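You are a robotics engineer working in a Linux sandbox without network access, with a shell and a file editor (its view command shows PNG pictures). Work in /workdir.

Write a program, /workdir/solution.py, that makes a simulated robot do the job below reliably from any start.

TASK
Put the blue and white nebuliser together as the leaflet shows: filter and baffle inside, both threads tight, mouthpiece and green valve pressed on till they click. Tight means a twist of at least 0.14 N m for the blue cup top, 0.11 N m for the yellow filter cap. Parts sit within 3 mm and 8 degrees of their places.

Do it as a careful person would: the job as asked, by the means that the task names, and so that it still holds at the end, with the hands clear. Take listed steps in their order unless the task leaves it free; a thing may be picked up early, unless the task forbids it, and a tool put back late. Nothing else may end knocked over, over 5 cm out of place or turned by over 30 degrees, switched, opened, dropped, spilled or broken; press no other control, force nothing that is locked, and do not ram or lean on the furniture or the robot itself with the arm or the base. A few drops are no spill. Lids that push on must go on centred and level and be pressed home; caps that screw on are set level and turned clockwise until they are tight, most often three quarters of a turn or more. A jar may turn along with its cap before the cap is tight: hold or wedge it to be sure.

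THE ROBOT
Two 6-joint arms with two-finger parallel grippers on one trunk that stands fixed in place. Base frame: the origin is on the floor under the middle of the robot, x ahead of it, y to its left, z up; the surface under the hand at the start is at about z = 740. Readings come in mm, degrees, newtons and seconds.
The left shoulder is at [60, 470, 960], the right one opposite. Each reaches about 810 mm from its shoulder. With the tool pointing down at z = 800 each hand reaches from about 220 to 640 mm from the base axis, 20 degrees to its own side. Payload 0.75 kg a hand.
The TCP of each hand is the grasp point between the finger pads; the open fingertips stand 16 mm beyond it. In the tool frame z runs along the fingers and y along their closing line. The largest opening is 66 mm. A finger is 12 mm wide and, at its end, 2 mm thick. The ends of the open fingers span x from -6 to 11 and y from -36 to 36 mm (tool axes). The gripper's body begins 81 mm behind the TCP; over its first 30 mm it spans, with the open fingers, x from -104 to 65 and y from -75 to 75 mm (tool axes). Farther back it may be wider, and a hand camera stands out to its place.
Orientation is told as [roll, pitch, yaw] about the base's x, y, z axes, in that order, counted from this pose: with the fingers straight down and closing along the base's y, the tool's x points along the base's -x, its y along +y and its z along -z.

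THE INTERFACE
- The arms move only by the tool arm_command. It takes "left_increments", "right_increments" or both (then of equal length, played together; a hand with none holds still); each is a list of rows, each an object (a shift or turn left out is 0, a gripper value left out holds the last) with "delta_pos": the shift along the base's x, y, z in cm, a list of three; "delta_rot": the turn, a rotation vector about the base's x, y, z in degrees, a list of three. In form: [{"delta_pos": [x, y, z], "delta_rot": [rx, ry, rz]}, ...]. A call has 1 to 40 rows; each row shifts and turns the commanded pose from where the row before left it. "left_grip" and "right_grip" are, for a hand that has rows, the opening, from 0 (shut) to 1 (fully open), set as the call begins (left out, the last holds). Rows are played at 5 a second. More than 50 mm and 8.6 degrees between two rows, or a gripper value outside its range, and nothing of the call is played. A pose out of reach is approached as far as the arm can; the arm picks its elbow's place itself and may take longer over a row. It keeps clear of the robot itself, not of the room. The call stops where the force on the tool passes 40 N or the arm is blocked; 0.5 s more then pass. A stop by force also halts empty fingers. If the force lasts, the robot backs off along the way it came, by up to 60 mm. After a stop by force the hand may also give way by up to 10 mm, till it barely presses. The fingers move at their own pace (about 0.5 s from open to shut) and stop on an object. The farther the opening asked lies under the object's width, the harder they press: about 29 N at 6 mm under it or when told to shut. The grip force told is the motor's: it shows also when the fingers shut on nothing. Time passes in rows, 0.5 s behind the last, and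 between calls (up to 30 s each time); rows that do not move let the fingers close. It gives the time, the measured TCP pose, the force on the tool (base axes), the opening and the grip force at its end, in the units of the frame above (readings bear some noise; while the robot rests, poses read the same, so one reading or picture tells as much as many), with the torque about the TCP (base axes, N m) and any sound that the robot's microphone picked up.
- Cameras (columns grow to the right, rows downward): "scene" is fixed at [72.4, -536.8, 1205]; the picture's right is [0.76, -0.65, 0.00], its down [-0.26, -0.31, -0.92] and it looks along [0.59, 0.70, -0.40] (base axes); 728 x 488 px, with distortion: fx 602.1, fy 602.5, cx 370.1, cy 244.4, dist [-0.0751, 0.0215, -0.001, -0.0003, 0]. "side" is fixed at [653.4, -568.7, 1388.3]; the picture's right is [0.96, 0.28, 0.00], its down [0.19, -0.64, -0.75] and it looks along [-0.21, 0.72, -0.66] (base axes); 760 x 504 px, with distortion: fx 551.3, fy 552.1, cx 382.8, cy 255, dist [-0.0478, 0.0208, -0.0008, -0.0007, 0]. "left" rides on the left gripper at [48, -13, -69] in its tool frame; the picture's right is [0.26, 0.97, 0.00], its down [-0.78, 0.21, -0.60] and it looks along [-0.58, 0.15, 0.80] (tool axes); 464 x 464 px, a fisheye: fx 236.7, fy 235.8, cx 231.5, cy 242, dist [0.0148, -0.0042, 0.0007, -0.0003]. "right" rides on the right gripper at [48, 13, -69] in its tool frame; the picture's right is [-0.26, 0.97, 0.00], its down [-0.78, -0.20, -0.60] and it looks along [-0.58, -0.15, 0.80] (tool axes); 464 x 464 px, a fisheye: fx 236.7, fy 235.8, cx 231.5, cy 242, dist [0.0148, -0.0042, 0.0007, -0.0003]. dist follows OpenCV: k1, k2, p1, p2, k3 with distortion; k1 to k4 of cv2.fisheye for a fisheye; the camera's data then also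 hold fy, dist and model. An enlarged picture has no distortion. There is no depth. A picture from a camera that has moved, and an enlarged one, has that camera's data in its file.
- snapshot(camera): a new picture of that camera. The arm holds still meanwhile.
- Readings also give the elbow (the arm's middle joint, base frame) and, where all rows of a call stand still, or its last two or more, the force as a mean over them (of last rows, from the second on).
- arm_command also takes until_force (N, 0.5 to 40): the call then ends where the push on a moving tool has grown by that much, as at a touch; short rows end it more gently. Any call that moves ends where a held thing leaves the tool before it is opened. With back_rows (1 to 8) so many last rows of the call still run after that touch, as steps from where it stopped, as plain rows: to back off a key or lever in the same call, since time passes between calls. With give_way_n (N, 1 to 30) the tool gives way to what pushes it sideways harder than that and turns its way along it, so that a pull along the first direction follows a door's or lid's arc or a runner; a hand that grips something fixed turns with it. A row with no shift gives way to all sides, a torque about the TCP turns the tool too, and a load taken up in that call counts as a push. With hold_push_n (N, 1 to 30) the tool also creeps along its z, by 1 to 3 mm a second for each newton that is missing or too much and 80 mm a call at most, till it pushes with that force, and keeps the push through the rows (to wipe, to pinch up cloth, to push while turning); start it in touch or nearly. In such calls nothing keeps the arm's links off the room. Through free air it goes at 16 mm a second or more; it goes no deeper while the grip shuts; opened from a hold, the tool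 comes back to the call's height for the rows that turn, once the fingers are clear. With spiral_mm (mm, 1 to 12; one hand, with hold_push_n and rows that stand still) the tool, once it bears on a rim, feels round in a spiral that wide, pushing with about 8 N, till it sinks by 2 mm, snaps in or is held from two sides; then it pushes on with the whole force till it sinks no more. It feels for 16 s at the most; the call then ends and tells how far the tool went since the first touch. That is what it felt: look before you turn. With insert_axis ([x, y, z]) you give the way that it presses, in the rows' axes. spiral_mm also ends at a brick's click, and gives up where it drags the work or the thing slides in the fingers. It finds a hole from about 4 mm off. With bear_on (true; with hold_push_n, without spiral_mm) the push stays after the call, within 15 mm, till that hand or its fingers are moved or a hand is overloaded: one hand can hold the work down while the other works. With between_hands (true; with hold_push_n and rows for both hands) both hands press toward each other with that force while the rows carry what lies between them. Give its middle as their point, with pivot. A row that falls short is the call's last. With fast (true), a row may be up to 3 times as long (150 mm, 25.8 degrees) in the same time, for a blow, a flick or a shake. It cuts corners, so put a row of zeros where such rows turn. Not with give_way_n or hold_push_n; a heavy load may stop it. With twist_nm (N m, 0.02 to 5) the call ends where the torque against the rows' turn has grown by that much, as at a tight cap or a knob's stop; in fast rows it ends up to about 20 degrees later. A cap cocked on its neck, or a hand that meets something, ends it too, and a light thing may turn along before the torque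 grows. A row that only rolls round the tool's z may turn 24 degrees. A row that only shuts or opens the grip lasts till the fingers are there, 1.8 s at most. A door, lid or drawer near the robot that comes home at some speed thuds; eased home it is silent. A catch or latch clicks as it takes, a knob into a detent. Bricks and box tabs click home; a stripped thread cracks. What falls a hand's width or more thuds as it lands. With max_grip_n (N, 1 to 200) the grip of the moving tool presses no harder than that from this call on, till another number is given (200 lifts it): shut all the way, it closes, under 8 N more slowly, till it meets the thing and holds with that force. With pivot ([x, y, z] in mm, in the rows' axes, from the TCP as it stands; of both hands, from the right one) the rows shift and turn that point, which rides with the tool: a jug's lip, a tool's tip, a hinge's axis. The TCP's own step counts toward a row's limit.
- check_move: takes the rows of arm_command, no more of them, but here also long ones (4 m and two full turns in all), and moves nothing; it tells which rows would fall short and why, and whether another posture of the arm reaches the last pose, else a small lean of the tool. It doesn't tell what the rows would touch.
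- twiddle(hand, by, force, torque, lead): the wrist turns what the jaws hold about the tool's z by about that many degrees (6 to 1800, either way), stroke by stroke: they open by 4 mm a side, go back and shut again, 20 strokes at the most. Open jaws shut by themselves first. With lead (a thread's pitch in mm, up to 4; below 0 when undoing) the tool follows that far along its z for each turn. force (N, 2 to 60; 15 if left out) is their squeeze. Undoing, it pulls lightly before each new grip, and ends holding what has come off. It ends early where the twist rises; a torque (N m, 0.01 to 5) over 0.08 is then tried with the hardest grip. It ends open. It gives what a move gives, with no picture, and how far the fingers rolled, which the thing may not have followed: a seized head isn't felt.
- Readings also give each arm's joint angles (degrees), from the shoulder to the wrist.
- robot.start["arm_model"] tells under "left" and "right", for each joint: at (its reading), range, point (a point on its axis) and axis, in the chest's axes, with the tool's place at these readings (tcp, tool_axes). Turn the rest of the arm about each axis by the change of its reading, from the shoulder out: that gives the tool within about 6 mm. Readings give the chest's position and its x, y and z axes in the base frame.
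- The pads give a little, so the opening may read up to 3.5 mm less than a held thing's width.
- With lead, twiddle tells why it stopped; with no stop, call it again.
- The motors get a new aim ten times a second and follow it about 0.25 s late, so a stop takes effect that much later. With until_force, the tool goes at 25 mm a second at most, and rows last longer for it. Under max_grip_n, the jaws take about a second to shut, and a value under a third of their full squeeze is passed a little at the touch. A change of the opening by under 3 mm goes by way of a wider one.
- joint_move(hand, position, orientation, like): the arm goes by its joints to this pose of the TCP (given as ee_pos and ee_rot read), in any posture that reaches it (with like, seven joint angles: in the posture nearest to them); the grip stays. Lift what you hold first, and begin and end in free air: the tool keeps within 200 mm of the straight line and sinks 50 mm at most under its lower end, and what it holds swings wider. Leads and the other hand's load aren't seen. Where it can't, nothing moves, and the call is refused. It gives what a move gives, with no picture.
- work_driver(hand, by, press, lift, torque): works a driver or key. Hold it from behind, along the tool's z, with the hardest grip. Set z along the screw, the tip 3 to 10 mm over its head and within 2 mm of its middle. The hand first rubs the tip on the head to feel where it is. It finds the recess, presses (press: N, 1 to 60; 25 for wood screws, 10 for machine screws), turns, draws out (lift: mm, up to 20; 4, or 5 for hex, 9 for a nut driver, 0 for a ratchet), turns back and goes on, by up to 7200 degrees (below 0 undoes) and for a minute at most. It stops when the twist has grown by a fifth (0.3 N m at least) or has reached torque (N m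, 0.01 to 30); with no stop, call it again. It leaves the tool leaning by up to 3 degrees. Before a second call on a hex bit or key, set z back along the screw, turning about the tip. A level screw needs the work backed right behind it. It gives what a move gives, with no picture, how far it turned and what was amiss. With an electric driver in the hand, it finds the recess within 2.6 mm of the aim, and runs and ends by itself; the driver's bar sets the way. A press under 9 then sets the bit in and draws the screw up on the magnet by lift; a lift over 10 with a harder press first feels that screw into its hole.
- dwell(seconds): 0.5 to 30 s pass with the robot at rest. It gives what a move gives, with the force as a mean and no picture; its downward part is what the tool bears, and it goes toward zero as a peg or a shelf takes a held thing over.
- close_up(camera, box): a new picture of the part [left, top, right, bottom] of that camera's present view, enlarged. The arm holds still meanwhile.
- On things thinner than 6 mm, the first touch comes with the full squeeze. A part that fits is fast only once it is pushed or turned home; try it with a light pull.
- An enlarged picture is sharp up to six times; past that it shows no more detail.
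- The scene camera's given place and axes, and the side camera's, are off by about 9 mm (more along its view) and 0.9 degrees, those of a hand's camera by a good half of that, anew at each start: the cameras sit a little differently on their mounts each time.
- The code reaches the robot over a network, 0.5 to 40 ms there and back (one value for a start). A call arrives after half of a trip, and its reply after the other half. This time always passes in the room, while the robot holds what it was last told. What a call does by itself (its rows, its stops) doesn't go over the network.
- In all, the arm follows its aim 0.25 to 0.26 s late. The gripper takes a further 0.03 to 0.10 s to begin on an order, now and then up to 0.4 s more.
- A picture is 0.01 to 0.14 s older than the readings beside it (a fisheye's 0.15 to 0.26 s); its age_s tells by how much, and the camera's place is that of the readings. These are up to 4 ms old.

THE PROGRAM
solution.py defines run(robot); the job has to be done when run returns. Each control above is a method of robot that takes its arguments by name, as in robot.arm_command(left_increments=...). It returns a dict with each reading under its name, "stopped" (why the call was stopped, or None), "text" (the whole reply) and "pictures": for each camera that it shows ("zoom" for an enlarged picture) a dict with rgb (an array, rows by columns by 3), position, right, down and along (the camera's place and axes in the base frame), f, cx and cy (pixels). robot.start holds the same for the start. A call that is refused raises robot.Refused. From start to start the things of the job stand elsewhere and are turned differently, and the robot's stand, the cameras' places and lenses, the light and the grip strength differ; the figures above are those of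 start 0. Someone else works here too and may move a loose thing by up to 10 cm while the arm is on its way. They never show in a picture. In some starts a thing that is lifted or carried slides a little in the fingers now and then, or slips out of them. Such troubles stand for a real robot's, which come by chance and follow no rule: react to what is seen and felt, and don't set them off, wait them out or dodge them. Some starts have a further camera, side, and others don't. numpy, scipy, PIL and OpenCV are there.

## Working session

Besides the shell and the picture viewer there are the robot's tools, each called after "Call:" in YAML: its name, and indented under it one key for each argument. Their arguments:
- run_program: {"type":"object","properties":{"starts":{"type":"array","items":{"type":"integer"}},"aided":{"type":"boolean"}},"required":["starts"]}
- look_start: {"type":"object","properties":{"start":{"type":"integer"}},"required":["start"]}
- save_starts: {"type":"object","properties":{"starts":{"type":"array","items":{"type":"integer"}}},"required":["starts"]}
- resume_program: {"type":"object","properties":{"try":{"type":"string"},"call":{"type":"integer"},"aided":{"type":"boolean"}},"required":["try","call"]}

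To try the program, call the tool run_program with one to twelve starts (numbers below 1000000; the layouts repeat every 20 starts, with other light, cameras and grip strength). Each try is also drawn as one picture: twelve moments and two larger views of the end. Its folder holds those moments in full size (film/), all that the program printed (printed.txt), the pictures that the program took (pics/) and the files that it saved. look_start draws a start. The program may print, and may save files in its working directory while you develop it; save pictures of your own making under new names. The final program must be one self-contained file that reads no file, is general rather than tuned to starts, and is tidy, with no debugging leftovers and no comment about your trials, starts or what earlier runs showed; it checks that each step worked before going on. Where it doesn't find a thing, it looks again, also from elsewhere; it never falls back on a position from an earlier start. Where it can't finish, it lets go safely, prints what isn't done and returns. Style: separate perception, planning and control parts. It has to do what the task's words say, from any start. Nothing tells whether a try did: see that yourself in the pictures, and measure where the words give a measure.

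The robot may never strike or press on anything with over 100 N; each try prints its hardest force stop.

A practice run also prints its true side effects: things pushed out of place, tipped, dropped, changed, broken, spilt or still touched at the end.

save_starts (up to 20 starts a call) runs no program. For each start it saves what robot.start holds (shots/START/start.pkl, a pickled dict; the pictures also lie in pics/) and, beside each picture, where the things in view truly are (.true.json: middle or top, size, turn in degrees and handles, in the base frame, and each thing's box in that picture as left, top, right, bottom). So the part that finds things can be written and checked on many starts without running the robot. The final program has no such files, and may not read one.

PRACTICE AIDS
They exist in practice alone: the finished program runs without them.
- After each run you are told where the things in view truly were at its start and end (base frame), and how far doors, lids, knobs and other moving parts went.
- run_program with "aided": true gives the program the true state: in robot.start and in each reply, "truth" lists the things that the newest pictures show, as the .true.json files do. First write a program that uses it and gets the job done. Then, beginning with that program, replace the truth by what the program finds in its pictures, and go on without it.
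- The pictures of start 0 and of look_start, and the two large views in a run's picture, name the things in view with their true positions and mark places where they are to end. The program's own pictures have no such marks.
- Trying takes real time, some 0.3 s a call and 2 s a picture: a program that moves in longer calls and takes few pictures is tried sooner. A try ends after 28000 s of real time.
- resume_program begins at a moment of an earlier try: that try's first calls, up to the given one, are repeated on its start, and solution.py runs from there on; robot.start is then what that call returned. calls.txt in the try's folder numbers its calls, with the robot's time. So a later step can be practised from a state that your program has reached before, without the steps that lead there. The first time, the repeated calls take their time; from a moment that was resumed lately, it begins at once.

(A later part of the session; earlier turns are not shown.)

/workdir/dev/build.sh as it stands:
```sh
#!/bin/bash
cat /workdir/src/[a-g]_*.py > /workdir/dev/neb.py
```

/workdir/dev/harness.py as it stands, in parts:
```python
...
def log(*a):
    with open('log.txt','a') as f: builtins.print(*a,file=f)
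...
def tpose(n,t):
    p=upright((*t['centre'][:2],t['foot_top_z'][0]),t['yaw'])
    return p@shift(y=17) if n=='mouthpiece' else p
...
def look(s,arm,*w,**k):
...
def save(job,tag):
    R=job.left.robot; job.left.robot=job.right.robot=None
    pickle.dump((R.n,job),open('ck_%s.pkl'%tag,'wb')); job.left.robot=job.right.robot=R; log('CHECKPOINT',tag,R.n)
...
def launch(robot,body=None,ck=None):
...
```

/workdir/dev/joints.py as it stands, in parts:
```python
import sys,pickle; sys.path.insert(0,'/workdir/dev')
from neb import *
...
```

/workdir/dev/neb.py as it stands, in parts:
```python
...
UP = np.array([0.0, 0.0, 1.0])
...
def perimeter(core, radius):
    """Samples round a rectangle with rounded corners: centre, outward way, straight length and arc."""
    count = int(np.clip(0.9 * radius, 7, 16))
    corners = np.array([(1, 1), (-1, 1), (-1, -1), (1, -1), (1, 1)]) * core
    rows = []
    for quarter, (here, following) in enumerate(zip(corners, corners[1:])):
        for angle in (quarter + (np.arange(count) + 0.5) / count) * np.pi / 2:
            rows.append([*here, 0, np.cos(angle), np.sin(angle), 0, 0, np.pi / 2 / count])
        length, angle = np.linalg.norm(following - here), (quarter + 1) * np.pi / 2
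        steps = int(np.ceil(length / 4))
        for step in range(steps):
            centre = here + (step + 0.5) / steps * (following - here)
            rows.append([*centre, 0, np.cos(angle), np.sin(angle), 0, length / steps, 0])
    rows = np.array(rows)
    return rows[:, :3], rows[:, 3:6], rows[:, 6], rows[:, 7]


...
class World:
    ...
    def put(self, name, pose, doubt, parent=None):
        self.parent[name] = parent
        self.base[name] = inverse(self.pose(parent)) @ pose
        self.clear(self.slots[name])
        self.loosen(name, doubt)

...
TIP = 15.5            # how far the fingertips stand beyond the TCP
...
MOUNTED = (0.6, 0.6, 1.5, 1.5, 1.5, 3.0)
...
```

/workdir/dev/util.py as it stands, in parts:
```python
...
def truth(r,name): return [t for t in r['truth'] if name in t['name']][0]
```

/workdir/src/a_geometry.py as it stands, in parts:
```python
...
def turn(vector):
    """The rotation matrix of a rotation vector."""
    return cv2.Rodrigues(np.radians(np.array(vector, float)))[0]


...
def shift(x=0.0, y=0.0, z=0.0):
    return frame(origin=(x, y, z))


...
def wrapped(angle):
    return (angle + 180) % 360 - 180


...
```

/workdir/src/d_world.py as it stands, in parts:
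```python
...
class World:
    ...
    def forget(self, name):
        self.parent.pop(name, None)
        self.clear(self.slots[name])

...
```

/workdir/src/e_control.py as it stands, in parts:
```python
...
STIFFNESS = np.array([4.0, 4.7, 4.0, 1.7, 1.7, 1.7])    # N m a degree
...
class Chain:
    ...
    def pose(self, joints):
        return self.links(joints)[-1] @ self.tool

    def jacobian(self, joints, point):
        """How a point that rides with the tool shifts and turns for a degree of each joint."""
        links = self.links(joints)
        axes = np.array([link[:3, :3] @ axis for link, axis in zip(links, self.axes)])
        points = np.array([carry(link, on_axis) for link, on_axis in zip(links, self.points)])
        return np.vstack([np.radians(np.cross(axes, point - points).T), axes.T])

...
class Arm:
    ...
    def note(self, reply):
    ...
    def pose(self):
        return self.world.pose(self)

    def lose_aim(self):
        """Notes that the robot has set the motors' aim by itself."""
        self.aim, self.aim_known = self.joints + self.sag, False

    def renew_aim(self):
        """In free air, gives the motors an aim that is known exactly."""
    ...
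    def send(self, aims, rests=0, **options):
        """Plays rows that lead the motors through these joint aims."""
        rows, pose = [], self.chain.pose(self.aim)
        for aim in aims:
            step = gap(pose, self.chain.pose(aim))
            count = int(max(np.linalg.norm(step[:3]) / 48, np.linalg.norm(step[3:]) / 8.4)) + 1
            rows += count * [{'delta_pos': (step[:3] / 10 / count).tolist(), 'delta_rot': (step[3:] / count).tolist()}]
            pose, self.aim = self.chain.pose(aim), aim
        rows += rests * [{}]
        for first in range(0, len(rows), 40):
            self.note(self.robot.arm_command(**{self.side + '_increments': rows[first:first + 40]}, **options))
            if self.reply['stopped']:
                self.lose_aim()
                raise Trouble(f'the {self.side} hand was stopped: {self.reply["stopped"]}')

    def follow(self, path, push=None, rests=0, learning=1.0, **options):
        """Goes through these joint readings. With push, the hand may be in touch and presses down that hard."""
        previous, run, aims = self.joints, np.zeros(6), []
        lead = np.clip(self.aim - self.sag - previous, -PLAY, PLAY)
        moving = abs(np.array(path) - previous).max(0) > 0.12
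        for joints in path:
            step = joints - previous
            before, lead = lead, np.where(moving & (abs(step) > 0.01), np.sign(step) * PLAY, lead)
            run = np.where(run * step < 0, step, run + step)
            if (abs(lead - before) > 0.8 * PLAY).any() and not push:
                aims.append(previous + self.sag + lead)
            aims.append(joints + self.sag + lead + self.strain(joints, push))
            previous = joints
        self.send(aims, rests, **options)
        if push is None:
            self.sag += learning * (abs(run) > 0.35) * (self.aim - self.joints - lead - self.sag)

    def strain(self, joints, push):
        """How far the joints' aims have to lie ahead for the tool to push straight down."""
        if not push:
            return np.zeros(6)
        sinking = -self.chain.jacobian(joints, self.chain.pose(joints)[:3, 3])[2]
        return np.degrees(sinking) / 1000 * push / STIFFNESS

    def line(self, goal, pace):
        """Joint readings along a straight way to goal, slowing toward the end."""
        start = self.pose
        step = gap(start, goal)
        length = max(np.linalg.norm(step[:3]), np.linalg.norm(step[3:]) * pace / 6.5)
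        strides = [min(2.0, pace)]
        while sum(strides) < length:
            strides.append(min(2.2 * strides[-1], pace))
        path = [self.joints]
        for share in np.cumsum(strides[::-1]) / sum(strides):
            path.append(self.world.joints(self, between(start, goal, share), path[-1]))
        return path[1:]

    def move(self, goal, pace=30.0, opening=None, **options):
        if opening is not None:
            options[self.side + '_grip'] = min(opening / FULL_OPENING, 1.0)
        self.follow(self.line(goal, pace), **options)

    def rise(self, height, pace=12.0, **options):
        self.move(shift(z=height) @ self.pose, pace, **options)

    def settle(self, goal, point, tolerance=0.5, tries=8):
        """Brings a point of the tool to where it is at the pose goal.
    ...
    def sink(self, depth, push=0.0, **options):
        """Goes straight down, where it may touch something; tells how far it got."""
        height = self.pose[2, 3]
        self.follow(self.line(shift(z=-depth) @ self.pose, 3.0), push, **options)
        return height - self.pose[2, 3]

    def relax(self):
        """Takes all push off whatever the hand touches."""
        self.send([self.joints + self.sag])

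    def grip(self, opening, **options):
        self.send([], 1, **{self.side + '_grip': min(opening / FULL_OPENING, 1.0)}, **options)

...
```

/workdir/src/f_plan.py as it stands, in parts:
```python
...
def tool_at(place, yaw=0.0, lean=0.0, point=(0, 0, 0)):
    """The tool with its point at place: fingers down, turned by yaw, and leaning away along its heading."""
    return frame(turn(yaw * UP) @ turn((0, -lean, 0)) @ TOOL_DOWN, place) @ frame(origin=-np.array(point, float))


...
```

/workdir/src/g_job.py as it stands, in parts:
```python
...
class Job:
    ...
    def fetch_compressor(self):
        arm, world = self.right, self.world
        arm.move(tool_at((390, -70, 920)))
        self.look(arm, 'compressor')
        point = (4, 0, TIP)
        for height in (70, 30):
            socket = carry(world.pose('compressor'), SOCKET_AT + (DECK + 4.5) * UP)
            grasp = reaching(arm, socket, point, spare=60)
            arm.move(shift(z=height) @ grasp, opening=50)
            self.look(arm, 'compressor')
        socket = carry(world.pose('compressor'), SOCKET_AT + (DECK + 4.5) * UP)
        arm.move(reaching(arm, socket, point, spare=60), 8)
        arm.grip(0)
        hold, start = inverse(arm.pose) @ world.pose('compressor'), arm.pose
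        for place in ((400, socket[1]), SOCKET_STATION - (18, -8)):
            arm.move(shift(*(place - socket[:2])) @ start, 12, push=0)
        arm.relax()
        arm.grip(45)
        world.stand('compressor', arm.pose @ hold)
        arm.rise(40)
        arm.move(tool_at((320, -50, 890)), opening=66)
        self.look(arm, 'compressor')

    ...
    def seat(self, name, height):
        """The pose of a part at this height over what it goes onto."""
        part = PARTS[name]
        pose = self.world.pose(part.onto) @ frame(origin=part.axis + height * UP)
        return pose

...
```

```bash
cd /workdir; cat > solution.py <<'EOF'
import sys; sys.path.insert(0,'/workdir/dev')
from harness import *
def body(j):
    arm=j.left; R=arm.robot; W=j.world; arm.note(R.start); arm.lose_aim(); e=np.eye(6)[5]
    W.put('top',j.seat('top',52),MOUNTED,'cup'); W.forget('baffle')
    arm.rise(40); arm.renew_aim()
    P=(0.5,0,TIP); g=lambda: tool_at(j.seat('top',56)[:3,3],60,0,P)
    arm.move(shift(z=10)@g()); j.look(arm); arm.move(shift(z=7)@g()); arm.settle(g(),P); save(j,'regrip')
    arm.grip(0)
    for f in (0,10,20,28):
        arm.sink(.5,f); arm.follow([arm.joints],f)
        for i in range(3):
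            arm.send([arm.aim+e*5*k for k in (1,2,3)])
            log('             push',f,'top',R.truth['top']['yaw'],'cup',R.truth['cup']['yaw'],'rel',wrapped(R.truth['top']['yaw']-R.truth['cup']['yaw']),R.truth['top']['foot_top_z'])
    arm.relax(); j.look(arm)
def run(robot): launch(robot,body,'/workdir/runs/017_start3/ck_top_on.pkl')
EOF
```

```text
(no output)
```

Call:
resume_program:
  try: "018_start3"
  call: 154
  aided: true

```text
start 3: the program ran to its end; ended at 403 s after 2 calls; force stops 0; side effects: none; picture: runs/019_start3/film.png
truly, at the start (base frame, mm): nebuliser compressor middle [525.0, -7.0, 776.0], turned -87.0 degrees; white air filter middle [505.0, -205.0, 756.0], turned -90.0 degrees; medicine cup middle [591.0, 153.0, 775.0], turned -91.0 degrees; orange baffle middle [509.0, 155.0, 769.0], turned -91.0 degrees; yellow filter cap middle [585.0, -205.0, 757.0], turned -90.0 degrees; blue cup top middle [511.0, 248.0, 764.0], turned -91.0 degrees; white mouthpiece middle [588.0, 246.0, 765.0], turned -91.0 degrees; green valve cap middle [552.0, 202.0, 752.0], turned -91.0 degrees; air filter tray middle [545.0, -205.0, 746.0], turned -90.0 degrees; nebuliser parts tray middle [552.0, 202.0, 748.0], turned -91.0 degrees
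truly, at the end (base frame, mm): nebuliser compressor middle [336.0, 13.0, 776.0], turned -99.0 degrees; white air filter middle [505.0, -205.0, 756.0], turned -90.0 degrees; medicine cup middle [351.0, 50.0, 817.0], turned -108.0 degrees; yellow filter cap middle [585.0, -205.0, 757.0], turned -90.0 degrees; blue cup top middle [351.0, 50.0, 858.0], turned 85.0 degrees; white mouthpiece middle [587.0, 246.0, 765.0], turned -91.0 degrees; green valve cap middle [551.0, 202.0, 752.0], turned -92.0 degrees; nebuliser parts tray middle [551.0, 202.0, 748.0], turned -92.0 degrees; air filter tray middle [545.0, -205.0, 746.0], turned -90.0 degrees
  File "/workdir/dev/neb.py", line 836, in line
    path.append(self.world.joints(self, between(start, goal, share), path[-1]))
                ~~~~~~~~~~~~~~~~~^^^^^^^^^^^^^^^^^^^^^^^^^^^^^^^^^^^^^^^^^^^^^
  File "/workdir/dev/neb.py", line 580, in joints
    return arm.chain.solve(shift(*-error[6:9]) @ pose @ inverse(nudge(error[9:])), near + error[:6]) - error[:6]
           ~~~~~~~~~~~~~~~^^^^^^^^^^^^^^^^^^^^^^^^^^^^^^^^^^^^^^^^^^^^^^^^^^^^^^^^^^^^^^^^^^^^^^^^^^
  File "/workdir/dev/neb.py", line 741, in solve
    raise Trouble('a pose is out of reach')
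neb.Trouble: a pose is out of reach
```

```bash
cd /workdir; cat runs/019_start3/log.txt | cut -c1-200 | head -70
```

```text
  #151 402.4 l 6 [346.1, 48.1, 908.5] [-2.8, 3.3, 153.5] F [0.3, -0.3, -3.3] T [-0.03, -0.08, -0.01] w 65.9 0.1  
  #152 403.2 l joint_move [346.4, 47.1, 909.0] [-2.7, 3.5, 153.5] F [0.2, 0.6, 0.0] T [0.1, 0.03, 0.01] w 65.9 0.1 {'hand': 'left', 'position': [348.39618211679647, 43.35470112708191, 919.583203196260
Traceback (most recent call last):
  File "/workdir/dev/harness.py", line 64, in launch
    body(job) if body else job.run()
    ~~~~^^^^^
  File "solution.py", line 8, in body
    arm.move(shift(z=10)@g()); j.look(arm); arm.move(shift(z=7)@g()); arm.settle(g(),P); save(j,'regrip')
    ~~~~~~~~^^^^^^^^^^^^^^^^^
  File "/workdir/dev/neb.py", line 842, in move
    self.follow(self.line(goal, pace), **options)
                ~~~~~~~~~^^^^^^^^^^^^
  File "/workdir/dev/neb.py", line 836, in line
    path.append(self.world.joints(self, between(start, goal, share), path[-1]))
                ~~~~~~~~~~~~~~~~~^^^^^^^^^^^^^^^^^^^^^^^^^^^^^^^^^^^^^^^^^^^^^
  File "/workdir/dev/neb.py", line 580, in joints
    return arm.chain.solve(shift(*-error[6:9]) @ pose @ inverse(nudge(error[9:])), near + error[:6]) - error[:6]
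           ~~~~~~~~~~~~~~~^^^^^^^^^^^^^^^^^^^^^^^^^^^^^^^^^^^^^^^^^^^^^^^^^^^^^^^^^^^^^^^^^^^^^^^^^^
  File "/workdir/dev/neb.py", line 741, in solve
    raise Trouble('a pose is out of reach')
neb.Trouble: a pose is out of reach
```

```bash
cd /workdir; sed -i 's/e=np.eye(6)\[5\]/e=-arm.sign*np.eye(6)[5]/; s/arm.rise(40); arm.renew_aim()/arm.rise(40); arm.renew_aim(); arm.send([arm.aim-e*200])/' solution.py
```

```text
(no output)
```

Call:
resume_program:
  try: "018_start3"
  call: 154
  aided: true

```text
start 3: the program ran to its end; ended at 405 s after 3 calls; force stops 0; side effects: none; picture: runs/020_start3/film.png
truly, at the start (base frame, mm): nebuliser compressor middle [525.0, -7.0, 776.0], turned -87.0 degrees; white air filter middle [505.0, -205.0, 756.0], turned -90.0 degrees; medicine cup middle [591.0, 153.0, 775.0], turned -91.0 degrees; orange baffle middle [509.0, 155.0, 769.0], turned -91.0 degrees; yellow filter cap middle [585.0, -205.0, 757.0], turned -90.0 degrees; blue cup top middle [511.0, 248.0, 764.0], turned -91.0 degrees; white mouthpiece middle [588.0, 246.0, 765.0], turned -91.0 degrees; green valve cap middle [552.0, 202.0, 752.0], turned -91.0 degrees; air filter tray middle [545.0, -205.0, 746.0], turned -90.0 degrees; nebuliser parts tray middle [552.0, 202.0, 748.0], turned -91.0 degrees
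truly, at the end (base frame, mm): nebuliser compressor middle [336.0, 13.0, 776.0], turned -99.0 degrees; white air filter middle [505.0, -205.0, 756.0], turned -90.0 degrees; medicine cup middle [351.0, 50.0, 817.0], turned -108.0 degrees; yellow filter cap middle [585.0, -205.0, 757.0], turned -90.0 degrees; blue cup top middle [351.0, 50.0, 858.0], turned 85.0 degrees; white mouthpiece middle [587.0, 246.0, 765.0], turned -91.0 degrees; green valve cap middle [551.0, 202.0, 752.0], turned -92.0 degrees; nebuliser parts tray middle [551.0, 202.0, 748.0], turned -92.0 degrees; air filter tray middle [545.0, -205.0, 746.0], turned -90.0 degrees
  File "/workdir/dev/neb.py", line 836, in line
    path.append(self.world.joints(self, between(start, goal, share), path[-1]))
                ~~~~~~~~~~~~~~~~~^^^^^^^^^^^^^^^^^^^^^^^^^^^^^^^^^^^^^^^^^^^^^
  File "/workdir/dev/neb.py", line 580, in joints
    return arm.chain.solve(shift(*-error[6:9]) @ pose @ inverse(nudge(error[9:])), near + error[:6]) - error[:6]
           ~~~~~~~~~~~~~~~^^^^^^^^^^^^^^^^^^^^^^^^^^^^^^^^^^^^^^^^^^^^^^^^^^^^^^^^^^^^^^^^^^^^^^^^^^
  File "/workdir/dev/neb.py", line 741, in solve
    raise Trouble('a pose is out of reach')
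neb.Trouble: a pose is out of reach
```

```bash
cd /workdir; cat runs/020_start3/log.txt | cut -c1-200 | head -70
```

```text
  #151 402.5 l 6 [346.1, 48.0, 908.1] [-2.8, 3.3, 153.5] F [0.3, -0.3, -3.3] T [-0.04, -0.08, -0.01] w 65.9 0.1  
  #152 403.2 l joint_move [346.5, 46.9, 909.1] [-2.7, 3.5, 153.5] F [0.3, 0.5, 0.1] T [0.1, 0.03, 0.01] w 65.9 0.1 {'hand': 'left', 'position': [348.35407830901374, 43.326017082191505, 919.58350174657
  #153 404.6 l 20 [348.0, 45.4, 911.5] [-4.3, 2.3, 126.3] F [1.0, -1.0, 1.6] T [0.07, 0.08, 0.04] w 65.9 0.1  ['left hand out of reach, approached as far as the arm can: row 4 (row 4: joint 6 at its e
Traceback (most recent call last):
  File "/workdir/dev/harness.py", line 64, in launch
    body(job) if body else job.run()
    ~~~~^^^^^
  File "solution.py", line 8, in body
    arm.move(shift(z=10)@g()); j.look(arm); arm.move(shift(z=7)@g()); arm.settle(g(),P); save(j,'regrip')
    ~~~~~~~~^^^^^^^^^^^^^^^^^
  File "/workdir/dev/neb.py", line 842, in move
    self.follow(self.line(goal, pace), **options)
                ~~~~~~~~~^^^^^^^^^^^^
  File "/workdir/dev/neb.py", line 836, in line
    path.append(self.world.joints(self, between(start, goal, share), path[-1]))
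                ~~~~~~~~~~~~~~~~~^^^^^^^^^^^^^^^^^^^^^^^^^^^^^^^^^^^^^^^^^^^^^
  File "/workdir/dev/neb.py", line 580, in joints
    return arm.chain.solve(shift(*-error[6:9]) @ pose @ inverse(nudge(error[9:])), near + error[:6]) - error[:6]
           ~~~~~~~~~~~~~~~^^^^^^^^^^^^^^^^^^^^^^^^^^^^^^^^^^^^^^^^^^^^^^^^^^^^^^^^^^^^^^^^^^^^^^^^^^
  File "/workdir/dev/neb.py", line 741, in solve
    raise Trouble('a pose is out of reach')
neb.Trouble: a pose is out of reach
```

```bash
cd /workdir; python3 - <<'EOF'
p='/workdir/src/e_control.py'; s=open(p).read()
old=s[s.index("        rows, pose = [], self.chain.pose(self.aim)"):s.index("        rows += rests * [{}]")]
new='''        rows = []
        for aim in aims:
            step = self.chain.jacobian(aim, self.chain.pose(aim)[:3, 3]) @ (aim - self.aim)
            count = int(max(np.linalg.norm(step[:3]) / 44, np.linalg.norm(step[3:]) / 8)) + 1
            poses = [self.chain.pose(joints) for joints in np.linspace(self.aim, aim, count + 1)]
            rows += [{'delta_pos': (step[:3] / 10).tolist(), 'delta_rot': step[3:].tolist()}
                     for step in map(gap, poses, poses[1:])]
            self.aim = aim
'''
s=s.replace(old,new); open(p,'w').write(s)
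EOF
sh dev/build.sh
```

```text
(no output)
```

Call:
resume_program:
  try: "018_start3"
  call: 154
  aided: true

```text
start 3: the program ran to its end; ended at 444 s after 34 calls; force stops 0; side effects: neb top is still touched; picture: runs/021_start3/film.png
truly, at the start (base frame, mm): nebuliser compressor middle [525.0, -7.0, 776.0], turned -87.0 degrees; white air filter middle [505.0, -205.0, 756.0], turned -90.0 degrees; medicine cup middle [591.0, 153.0, 775.0], turned -91.0 degrees; orange baffle middle [509.0, 155.0, 769.0], turned -91.0 degrees; yellow filter cap middle [585.0, -205.0, 757.0], turned -90.0 degrees; blue cup top middle [511.0, 248.0, 764.0], turned -91.0 degrees; white mouthpiece middle [588.0, 246.0, 765.0], turned -91.0 degrees; green valve cap middle [552.0, 202.0, 752.0], turned -91.0 degrees; air filter tray middle [545.0, -205.0, 746.0], turned -90.0 degrees; nebuliser parts tray middle [552.0, 202.0, 748.0], turned -91.0 degrees
truly, at the end (base frame, mm): nebuliser compressor middle [336.0, 13.0, 776.0], turned -99.0 degrees; white air filter middle [505.0, -205.0, 756.0], turned -90.0 degrees; medicine cup middle [351.0, 52.0, 818.0], turned 95.0 degrees; yellow filter cap middle [585.0, -205.0, 757.0], turned -90.0 degrees; blue cup top middle [352.0, 57.0, 859.0], turned -94.0 degrees; white mouthpiece middle [587.0, 246.0, 765.0], turned -91.0 degrees; green valve cap middle [551.0, 202.0, 752.0], turned -92.0 degrees; nebuliser parts tray middle [551.0, 202.0, 748.0], turned -92.0 degrees; air filter tray middle [545.0, -205.0, 746.0], turned -90.0 degrees
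```

```bash
cd /workdir; cat runs/021_start3/log.txt | cut -c1-200 | head -70
```

```text
  #151 402.4 l 6 [346.1, 48.1, 908.5] [-2.8, 3.3, 153.5] F [0.3, -0.3, -3.3] T [-0.03, -0.08, -0.01] w 65.9 0.1  
  #152 403.2 l joint_move [346.4, 47.1, 909.0] [-2.7, 3.5, 153.5] F [0.2, 0.6, 0.0] T [0.1, 0.03, 0.01] w 65.9 0.1 {'hand': 'left', 'position': [348.39618211679647, 43.35470112708191, 919.583203196260
  #153 408.8 l 25 [347.4, 45.9, 911.5] [1.3, -4.5, -6.4] F [-2.0, 3.8, 0.4] T [-0.07, -0.04, 0.01] w 65.9 0.1  
  #154 412.2 l 14 [348.6, 45.5, 864.8] [-1.0, -0.5, 58.8] F [-1.5, 1.2, 1.0] T [0.04, -0.03, -0.02] w 65.9 0.0  
  #155 412.9 l 1 [348.6, 45.5, 864.7] [-1.0, -0.5, 58.9] F [-2.0, 1.1, 0.5] T [0.03, 0.01, 0.01] w 65.9 0.1  
LOOK #156 left () 0.6s err [-0.   0.7 -0.2  0.6  0.6  1.2 -0.6 -0.6  4.7 -0.4  0.7 -0.1 -0.  -0.1 -0. ]
     +compressor sh 0.50 sc 0.92 [330.8  10.6 740. ] yaw -99.4  TRUE [336.  13. 740.] yaw -99.0 tilt 0
     +top        sh 1.00 sc 0.82 [345.5  46.7 837.8] yaw 9.5 in cup [ 0.7  0.6 51.1] tilt [0.5 1. ] TRUE [351.  50. 838.] yaw 85.0 tilt 0
     +valve      sh 0.32 sc 0.83 [546.4 199.4 743.4] yaw -0.0  TRUE [551. 202. 744.] yaw -92.0 tilt 0
     +mouthpiece sh 0.44 sc 0.48 [598.9 243.2 743.8] yaw -91.4  TRUE [604.  245.7 744. ] yaw -91.0 tilt 0
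     -cup        sh 0.21 sc 0.27 [344.9  46.5 786.6] yaw 9.5 in compressor [-37.7   8.   46.6] tilt [0.5 0.1] TRUE [351.  50. 786.] yaw -108.0 tilt 0
  #157 414.7 l 3 [348.7, 44.2, 867.2] [-1.3, 0.2, 58.6] F [2.6, -4.1, -0.7] T [0.07, 0.03, -0.01] w 65.9 0.0  
  #158 416.6 l 7 [349.0, 46.3, 858.7] [-1.3, 0.4, 58.7] F [0.0, -0.9, 2.0] T [0.1, 0.02, -0.01] w 65.9 0.0  
         settle miss [-0.1 -0.7 -0.4] turn [ 0.4 -0.2 -0.2]
  #159 418.6 l 7 [348.6, 46.0, 857.7] [-1.4, 0.2, 58.8] F [0.3, 0.2, 1.5] T [0.05, 0.09, -0.01] w 65.9 0.1  
         settle miss [ 0.3 -0.5  0.6] turn [ 0.3  0.  -0.3]
  #160 420.5 l 7 [348.9, 45.6, 858.4] [-0.7, 0.0, 58.8] F [-0.2, 0.5, 1.1] T [0.1, 0.0, -0.02] w 65.9 0.1  
         settle miss [ 0.1 -0.2 -0.1] turn [-0.3 -0.5 -0.3]
CHECKPOINT regrip 160
  #161 422.0 l 1 [348.9, 45.2, 857.6] [-0.9, 0.1, 58.7] F [0.0, 1.1, 4.2] T [0.02, -0.02, -0.02] w 43.5 32.9 {'left_grip': 0.0} 
  #162 422.8 l 1 [348.9, 45.2, 857.6] [-0.9, 0.1, 58.7] F [-1.1, 1.3, 4.1] T [0.02, -0.04, 0.0] w 43.5 33.6  
  #163 423.5 l 1 [348.9, 45.1, 857.6] [-0.9, 0.1, 58.7] F [-0.3, 0.9, 3.4] T [0.02, -0.04, -0.01] w 43.5 32.5  
  #164 424.6 l 3 [348.5, 44.7, 857.6] [-1.0, -0.3, 44.0] F [0.3, 0.7, 4.9] T [0.12, 0.03, 0.05] w 43.5 32.8  
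             push 0 top 71.0 cup -122.0 rel -167.0 [838.0, 878.0]
  #165 425.8 l 3 [348.4, 45.2, 857.5] [-0.9, -0.3, 29.5] F [1.2, -1.1, 9.8] T [0.24, 0.17, 0.07] w 43.5 32.9  
             push 0 top 56.0 cup -136.0 rel -168.0 [838.0, 878.0]
  #166 427.0 l 3 [348.0, 45.3, 857.5] [-0.7, -0.7, 14.1] F [-0.5, 0.8, 9.9] T [0.13, 0.01, 0.04] w 43.5 33.5  
             push 0 top 41.0 cup -152.0 rel -167.0 [838.0, 878.0]
  #167 427.9 l 1 [347.9, 45.4, 857.3] [-0.7, -0.7, 14.0] F [-1.1, 1.2, 15.7] T [0.04, 0.01, 0.03] w 43.5 32.9  
  #168 428.6 l 1 [347.9, 45.8, 857.4] [-0.8, -0.7, 14.0] F [1.7, -2.1, 16.5] T [0.08, 0.02, -0.01] w 43.5 33.1  
  #169 429.8 l 3 [347.8, 46.1, 857.3] [-0.6, -0.9, 0.0] F [-1.3, 0.7, 16.8] T [0.16, 0.03, 0.09] w 43.5 32.9  
             push 10 top 27.0 cup -159.0 rel -174.0 [838.0, 878.0]
  #170 430.9 l 3 [348.1, 46.5, 856.9] [-0.4, -1.0, -15.0] F [0.1, 0.9, 17.5] T [0.11, 0.0, 0.09] w 43.5 32.9  
             push 10 top 12.0 cup -174.0 rel -174.0 [838.0, 878.0]
  #171 432.1 l 3 [348.5, 46.8, 856.9] [-0.1, -1.1, -30.1] F [-0.4, 2.2, 15.7] T [0.05, -0.03, 0.09] w 43.5 33.3  
             push 10 top -4.0 cup 171.0 rel -175.0 [838.0, 878.0]
  #172 432.8 l 1 [347.6, 47.6, 856.4] [-0.1, -1.1, -30.5] F [2.4, -1.5, 24.9] T [-0.05, -0.11, -0.01] w 43.5 32.6  
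  #173 433.6 l 1 [347.3, 47.8, 856.3] [-0.1, -1.0, -30.5] F [3.1, -3.1, 25.5] T [0.01, -0.05, -0.02] w 43.5 33.0  
  #174 434.7 l 3 [347.4, 47.9, 856.2] [0.0, -1.1, -44.0] F [2.3, -3.1, 26.8] T [0.06, -0.01, 0.12] w 43.5 33.0  
             push 20 top -18.0 cup 161.0 rel -179.0 [837.0, 878.0]
  #175 435.9 l 3 [347.7, 48.8, 856.1] [0.2, -1.0, -59.3] F [1.1, 0.4, 23.5] T [-0.04, -0.09, 0.15] w 43.5 32.8  
             push 20 top -33.0 cup 149.0 rel 178.0 [837.0, 878.0]
  #176 437.0 l 3 [348.1, 49.2, 856.0] [0.6, -1.0, -74.0] F [3.7, -4.0, 24.9] T [-0.06, -0.15, 0.12] w 43.5 32.6  
             push 20 top -48.0 cup 139.0 rel 173.0 [837.0, 878.0]
  #177 437.8 l 1 [346.1, 53.3, 848.9] [0.3, 0.0, -73.8] F [2.3, -4.0, 23.5] T [0.04, 0.03, 0.04] w 43.2 32.3  
  #178 439.1 l 1 [345.1, 56.6, 842.3] [0.2, 0.8, -74.0] F [2.5, -2.9, 27.4] T [-0.16, -0.08, 0.0] w 41.0 33.0  
  #179 440.4 l 3 [347.0, 57.6, 842.4] [0.0, 0.6, -87.3] F [4.2, -3.7, 28.7] T [-0.2, -0.02, 0.16] w 41.0 33.2  
             push 28 top -65.0 cup 123.0 rel 172.0 [836.0, 881.0]
  #180 441.6 l 3 [349.5, 58.4, 842.4] [0.1, 0.5, -101.2] F [5.6, -4.2, 23.6] T [-0.31, -0.27, 0.28] w 41.0 32.4  
             push 28 top -79.0 cup 110.0 rel 171.0 [836.0, 881.0]
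  #181 442.7 l 3 [352.1, 58.4, 842.5] [0.4, 0.4, -115.5] F [7.5, -7.5, 23.2] T [-0.26, -0.26, 0.37] w 40.8 32.9  
             push 28 top -94.0 cup 95.0 rel 171.0 [835.0, 882.0]
  #182 443.7 l 2 [352.5, 58.3, 842.9] [0.6, 0.4, -115.6] F [2.2, -2.9, 3.0] T [0.07, 0.07, 0.04] w 40.8 32.8  
  #183 444.4 l 1 [352.5, 58.2, 843.0] [0.6, 0.4, -115.6] F [2.5, -2.9, 1.8] T [0.12, 0.03, 0.01] w 40.8 32.6  
LOOK #184 left () 0.3s err [-0.   0.7 -0.2  0.6  0.7  1.2 -0.6 -0.7  4.8 -0.4 -0.2 -0.   0.1  0.1  0. ]
     +compressor sh 0.46 sc 0.67 [331.  11. 740.] yaw -99.5  TRUE [336.  13. 740.] yaw -99.0 tilt 0
     -top        sh 0.80 sc 0.29 [345.8  47.  837.8] yaw 9.4 in cup [ 0.7  0.6 51.1] tilt [0.5 1. ] TRUE [352.  57. 836.] yaw -94.0 tilt 7
     -cup        sh 0.23 sc 0.22 [345.1  46.8 786.6] yaw 9.4 in compressor [-37.7   8.   46.6] tilt [0.6 0.1] TRUE [351.  52. 784.] yaw 95.0 tilt 7
```

```bash
cd /workdir
python3 - <<'EOF'
p='/workdir/src/e_control.py'; s=open(p).read()
old=s[s.index("    def strain(self"):s.index("    def line(self")]
new='''    def strain(self, joints, push):
        """How far the joints' aims have to lie ahead for the tool to push with this force."""
        return np.degrees(push @ self.chain.jacobian(joints, self.chain.pose(joints)[:3, 3])[:3]) / 1000 / STIFFNESS

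'''
s=s.replace(old,new)
s=s.replace("With push, the hand may be in touch and presses down that hard.","With push, the hand may be in touch and presses with that force.")
s=s.replace("        previous, run, aims = self.joints, np.zeros(6), []\n","        previous, run, aims = self.joints, np.zeros(6), []\n        force = np.zeros(3) if push is None else push\n")
s=s.replace("and not push:","and not force.any():").replace("self.strain(joints, push))","self.strain(joints, force))")
s=s.replace("self.follow(self.line(shift(z=-depth) @ self.pose, 3.0), push, **options)","self.follow(self.line(shift(z=-depth) @ self.pose, 3.0), -push * UP, **options)")
open(p,'w').write(s)
EOF
sed -i 's/12, push=0)/12, push=np.zeros(3))/' src/g_job.py
sh dev/build.sh
cat > solution.py <<'EOF'
import sys; sys.path.insert(0,'/workdir/dev')
from harness import *
def body(j):
    arm=j.left; R=arm.robot; W=j.world; e=-arm.sign*np.eye(6)[5]
    arm.grip(0); way=turn(-25*UP)@arm.pose[:3,0]; p0=arm.pose[:3,3]; log(way)
    def st(t): log('             ',t,'d',arm.pose[:3,3]-p0,'twist %.2f'%(arm.torque@arm.pose[:3,2]*-1),'top',R.truth['top']['yaw'],'cup',R.truth['cup']['yaw'],'rel',wrapped(R.truth['top']['yaw']-R.truth['cup']['yaw']),R.truth['top']['foot_top_z'],R.truth['top']['tilt'],R.truth['compressor']['centre'],R.truth['compressor']['yaw'])
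    for s in (2,3,4,4,5,6,6,7,8,8,9,10,10):
        arm.follow([arm.joints+e*k for k in (0,2,4,6)],s*way-8*UP); st(s)
    arm.relax(); st('relaxed'); arm.grip(60); st('open'); j.look(arm)
def run(robot): launch(robot,body,'/workdir/runs/021_start3/ck_regrip.pkl')
EOF
grep -c . runs/021_start3/calls.txt; tail -27 runs/021_start3/calls.txt | head -5 | cut -c1-200
```

```text
188
162 416.6 s arm_command
163 418.6 s arm_command
164 420.5 s arm_command
165 422.0 s arm_command
166 422.8 s arm_command
```

Call:
resume_program:
  try: "021_start3"
  call: 164
  aided: true

```text
start 3: the program ran to its end; ended at 442 s after 18 calls; force stops 0; side effects: none; picture: runs/022_start3/film.png
truly, at the start (base frame, mm): nebuliser compressor middle [525.0, -7.0, 776.0], turned -87.0 degrees; white air filter middle [505.0, -205.0, 756.0], turned -90.0 degrees; medicine cup middle [591.0, 153.0, 775.0], turned -91.0 degrees; orange baffle middle [509.0, 155.0, 769.0], turned -91.0 degrees; yellow filter cap middle [585.0, -205.0, 757.0], turned -90.0 degrees; blue cup top middle [511.0, 248.0, 764.0], turned -91.0 degrees; white mouthpiece middle [588.0, 246.0, 765.0], turned -91.0 degrees; green valve cap middle [552.0, 202.0, 752.0], turned -91.0 degrees; air filter tray middle [545.0, -205.0, 746.0], turned -90.0 degrees; nebuliser parts tray middle [552.0, 202.0, 748.0], turned -91.0 degrees
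truly, at the end (base frame, mm): nebuliser compressor middle [336.0, 13.0, 776.0], turned -99.0 degrees; white air filter middle [505.0, -205.0, 756.0], turned -90.0 degrees; medicine cup middle [350.0, 49.0, 817.0], turned -172.0 degrees; yellow filter cap middle [585.0, -205.0, 757.0], turned -90.0 degrees; blue cup top middle [350.0, 49.0, 858.0], turned 16.0 degrees; white mouthpiece middle [587.0, 246.0, 765.0], turned -91.0 degrees; green valve cap middle [551.0, 202.0, 752.0], turned -92.0 degrees; nebuliser parts tray middle [551.0, 202.0, 748.0], turned -92.0 degrees; air filter tray middle [545.0, -205.0, 746.0], turned -90.0 degrees
```

```bash
cd /workdir; cat runs/022_start3/log.txt | cut -c1-200 | head -70
```

```text
  #161 422.0 l 1 [349.2, 45.2, 857.6] [-0.9, 0.1, 58.7] F [-0.2, 1.1, 3.6] T [0.06, -0.03, -0.01] w 43.5 32.8 {'left_grip': 0.0} 
[-0.8 -0.6  0. ]
  #162 423.3 l 4 [348.8, 45.4, 857.5] [-1.0, 0.0, 52.9] F [0.0, 0.6, 10.3] T [-0.14, -0.16, 0.04] w 43.5 33.3  
              2 d [-0.3  0.2 -0.1] twist 0.04 top 80.0 cup -112.0 rel -168.0 [838.0, 878.0] 0 [336.0, 13.0, 776.0] -99.0
  #163 424.7 l 4 [348.4, 45.3, 857.4] [-0.9, 0.0, 47.6] F [1.3, 0.2, 13.6] T [-0.03, -0.1, 0.07] w 43.5 32.8  
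              3 d [-0.7  0.2 -0.2] twist 0.07 top 74.0 cup -117.0 rel -169.0 [838.0, 878.0] 0 [336.0, 13.0, 776.0] -99.0
  #164 426.1 l 4 [347.8, 44.9, 857.3] [-0.9, 0.1, 42.0] F [1.5, -0.2, 14.7] T [0.18, -0.11, 0.02] w 43.5 33.0  
              4 d [-1.2 -0.2 -0.3] twist 0.02 top 69.0 cup -123.0 rel -168.0 [838.0, 878.0] 0 [336.0, 13.0, 776.0] -99.0
  #165 427.4 l 4 [347.7, 44.9, 857.3] [-0.9, 0.2, 36.5] F [2.6, -0.2, 13.8] T [0.11, -0.13, 0.04] w 43.5 32.9  
              4 d [-1.2 -0.2 -0.3] twist 0.04 top 63.0 cup -127.0 rel -170.0 [838.0, 878.0] 0 [336.0, 13.0, 776.0] -99.0
  #166 428.7 l 4 [347.7, 45.0, 857.3] [-0.9, 0.2, 31.0] F [2.7, 0.5, 14.8] T [0.19, -0.09, 0.06] w 43.5 33.5  
              5 d [-1.1 -0.1 -0.3] twist 0.06 top 58.0 cup -132.0 rel -170.0 [838.0, 878.0] 0 [336.0, 13.0, 776.0] -99.0
  #167 430.1 l 4 [347.6, 45.0, 857.3] [-0.9, 0.1, 25.7] F [2.0, 0.9, 14.8] T [0.17, -0.12, 0.02] w 43.5 32.7  
              6 d [-1.2 -0.1 -0.3] twist 0.02 top 52.0 cup -137.0 rel -171.0 [838.0, 878.0] 0 [336.0, 13.0, 776.0] -99.0
  #168 431.4 l 4 [347.5, 45.1, 857.3] [-0.9, 0.0, 20.5] F [2.5, 1.9, 14.2] T [0.18, -0.14, 0.07] w 43.5 32.9  
              6 d [-1.2  0.  -0.3] twist 0.07 top 47.0 cup -141.0 rel -172.0 [838.0, 878.0] 1 [336.0, 13.0, 776.0] -99.0
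  #169 432.8 l 4 [347.4, 45.3, 857.2] [-0.9, 0.0, 15.4] F [2.9, 2.0, 15.6] T [0.16, -0.14, 0.08] w 43.5 32.8  
              7 d [-1.2  0.2 -0.4] twist 0.08 top 42.0 cup -146.0 rel -172.0 [838.0, 878.0] 1 [336.0, 13.0, 776.0] -99.0
  #170 434.1 l 4 [346.8, 45.7, 857.2] [-1.1, 0.0, 10.4] F [2.6, 3.0, 14.6] T [0.2, -0.12, 0.08] w 43.5 33.1  
              8 d [-1.7  0.6 -0.4] twist 0.08 top 37.0 cup -151.0 rel -172.0 [837.0, 879.0] 1 [336.0, 13.0, 776.0] -99.0
  #171 435.5 l 4 [346.3, 46.0, 857.2] [-1.0, 0.0, 5.4] F [5.7, -0.1, 15.4] T [0.19, -0.07, 0.05] w 43.5 32.7  
              8 d [-2.2  0.9 -0.4] twist 0.05 top 32.0 cup -156.0 rel -172.0 [837.0, 879.0] 1 [336.0, 13.0, 776.0] -99.0
  #172 436.8 l 4 [346.4, 46.3, 857.1] [-1.1, 0.2, 0.4] F [4.6, 0.3, 15.5] T [0.24, -0.04, 0.12] w 43.5 33.2  
              9 d [-2.   1.1 -0.5] twist 0.12 top 27.0 cup -161.0 rel -172.0 [837.0, 879.0] 2 [336.0, 13.0, 776.0] -99.0
  #173 438.2 l 4 [346.5, 46.7, 857.0] [-1.2, 0.3, -4.4] F [4.4, 2.9, 15.6] T [0.27, -0.09, 0.1] w 43.5 32.6  
              10 d [-1.8  1.5 -0.5] twist 0.11 top 22.0 cup -166.0 rel -172.0 [837.0, 879.0] 2 [336.0, 13.0, 776.0] -99.0
  #174 439.5 l 4 [346.3, 47.4, 857.3] [-1.4, 0.4, -9.7] F [4.8, 1.7, 16.2] T [0.42, -0.09, 0.09] w 43.5 33.1  
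              10 d [-2.   2.1 -0.2] twist 0.10 top 16.0 cup -171.0 rel -173.0 [837.0, 879.0] 2 [336.0, 13.0, 776.0] -99.0
  #175 440.3 l 1 [346.3, 47.7, 857.7] [-1.4, 0.3, -9.7] F [2.6, -2.3, 4.4] T [0.14, 0.11, -0.02] w 43.5 33.2  
              relaxed d [-2.   2.4  0.2] twist -0.01 top 17.0 cup -171.0 rel -172.0 [838.0, 879.0] 2 [336.0, 13.0, 776.0] -99.0
  #176 441.0 l 1 [346.5, 47.6, 857.2] [-1.5, 0.2, -9.7] F [0.6, -2.7, -0.5] T [0.11, 0.05, -0.04] w 60.5 0.0 {'left_grip': 0.91} 
              open d [-1.8  2.3 -0.3] twist -0.04 top 16.0 cup -172.0 rel -172.0 [838.0, 878.0] 0 [336.0, 13.0, 776.0] -99.0
  #177 441.8 l 1 [346.4, 47.6, 857.2] [-1.5, 0.2, -9.7] F [1.2, -2.5, 0.1] T [0.05, 0.07, -0.04] w 60.5 0.3  
LOOK #178 left () 0.3s err [-0.   0.6 -0.2  0.6  0.5  1.2 -0.7 -0.6  4.4 -0.1  0.1 -0.1  0.2 -0.1  0. ]
     +compressor sh 0.59 sc 0.91 [330.9  10.5 740. ] yaw -99.4  TRUE [336.  13. 740.] yaw -99.0 tilt 0
     +top        sh 1.00 sc 0.81 [345.4  46.4 837.7] yaw 8.3 in cup [ 0.4  0.4 51. ] tilt [0.6 0.7] TRUE [350.  49. 838.] yaw 16.0 tilt 0
     -cup        sh 0.19 sc 0.08 [345.   46.3 786.6] yaw 8.6 in compressor [-37.7   8.   46.6] tilt [0.5 0.1] TRUE [350.  49. 786.] yaw -172.0 tilt 0
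```

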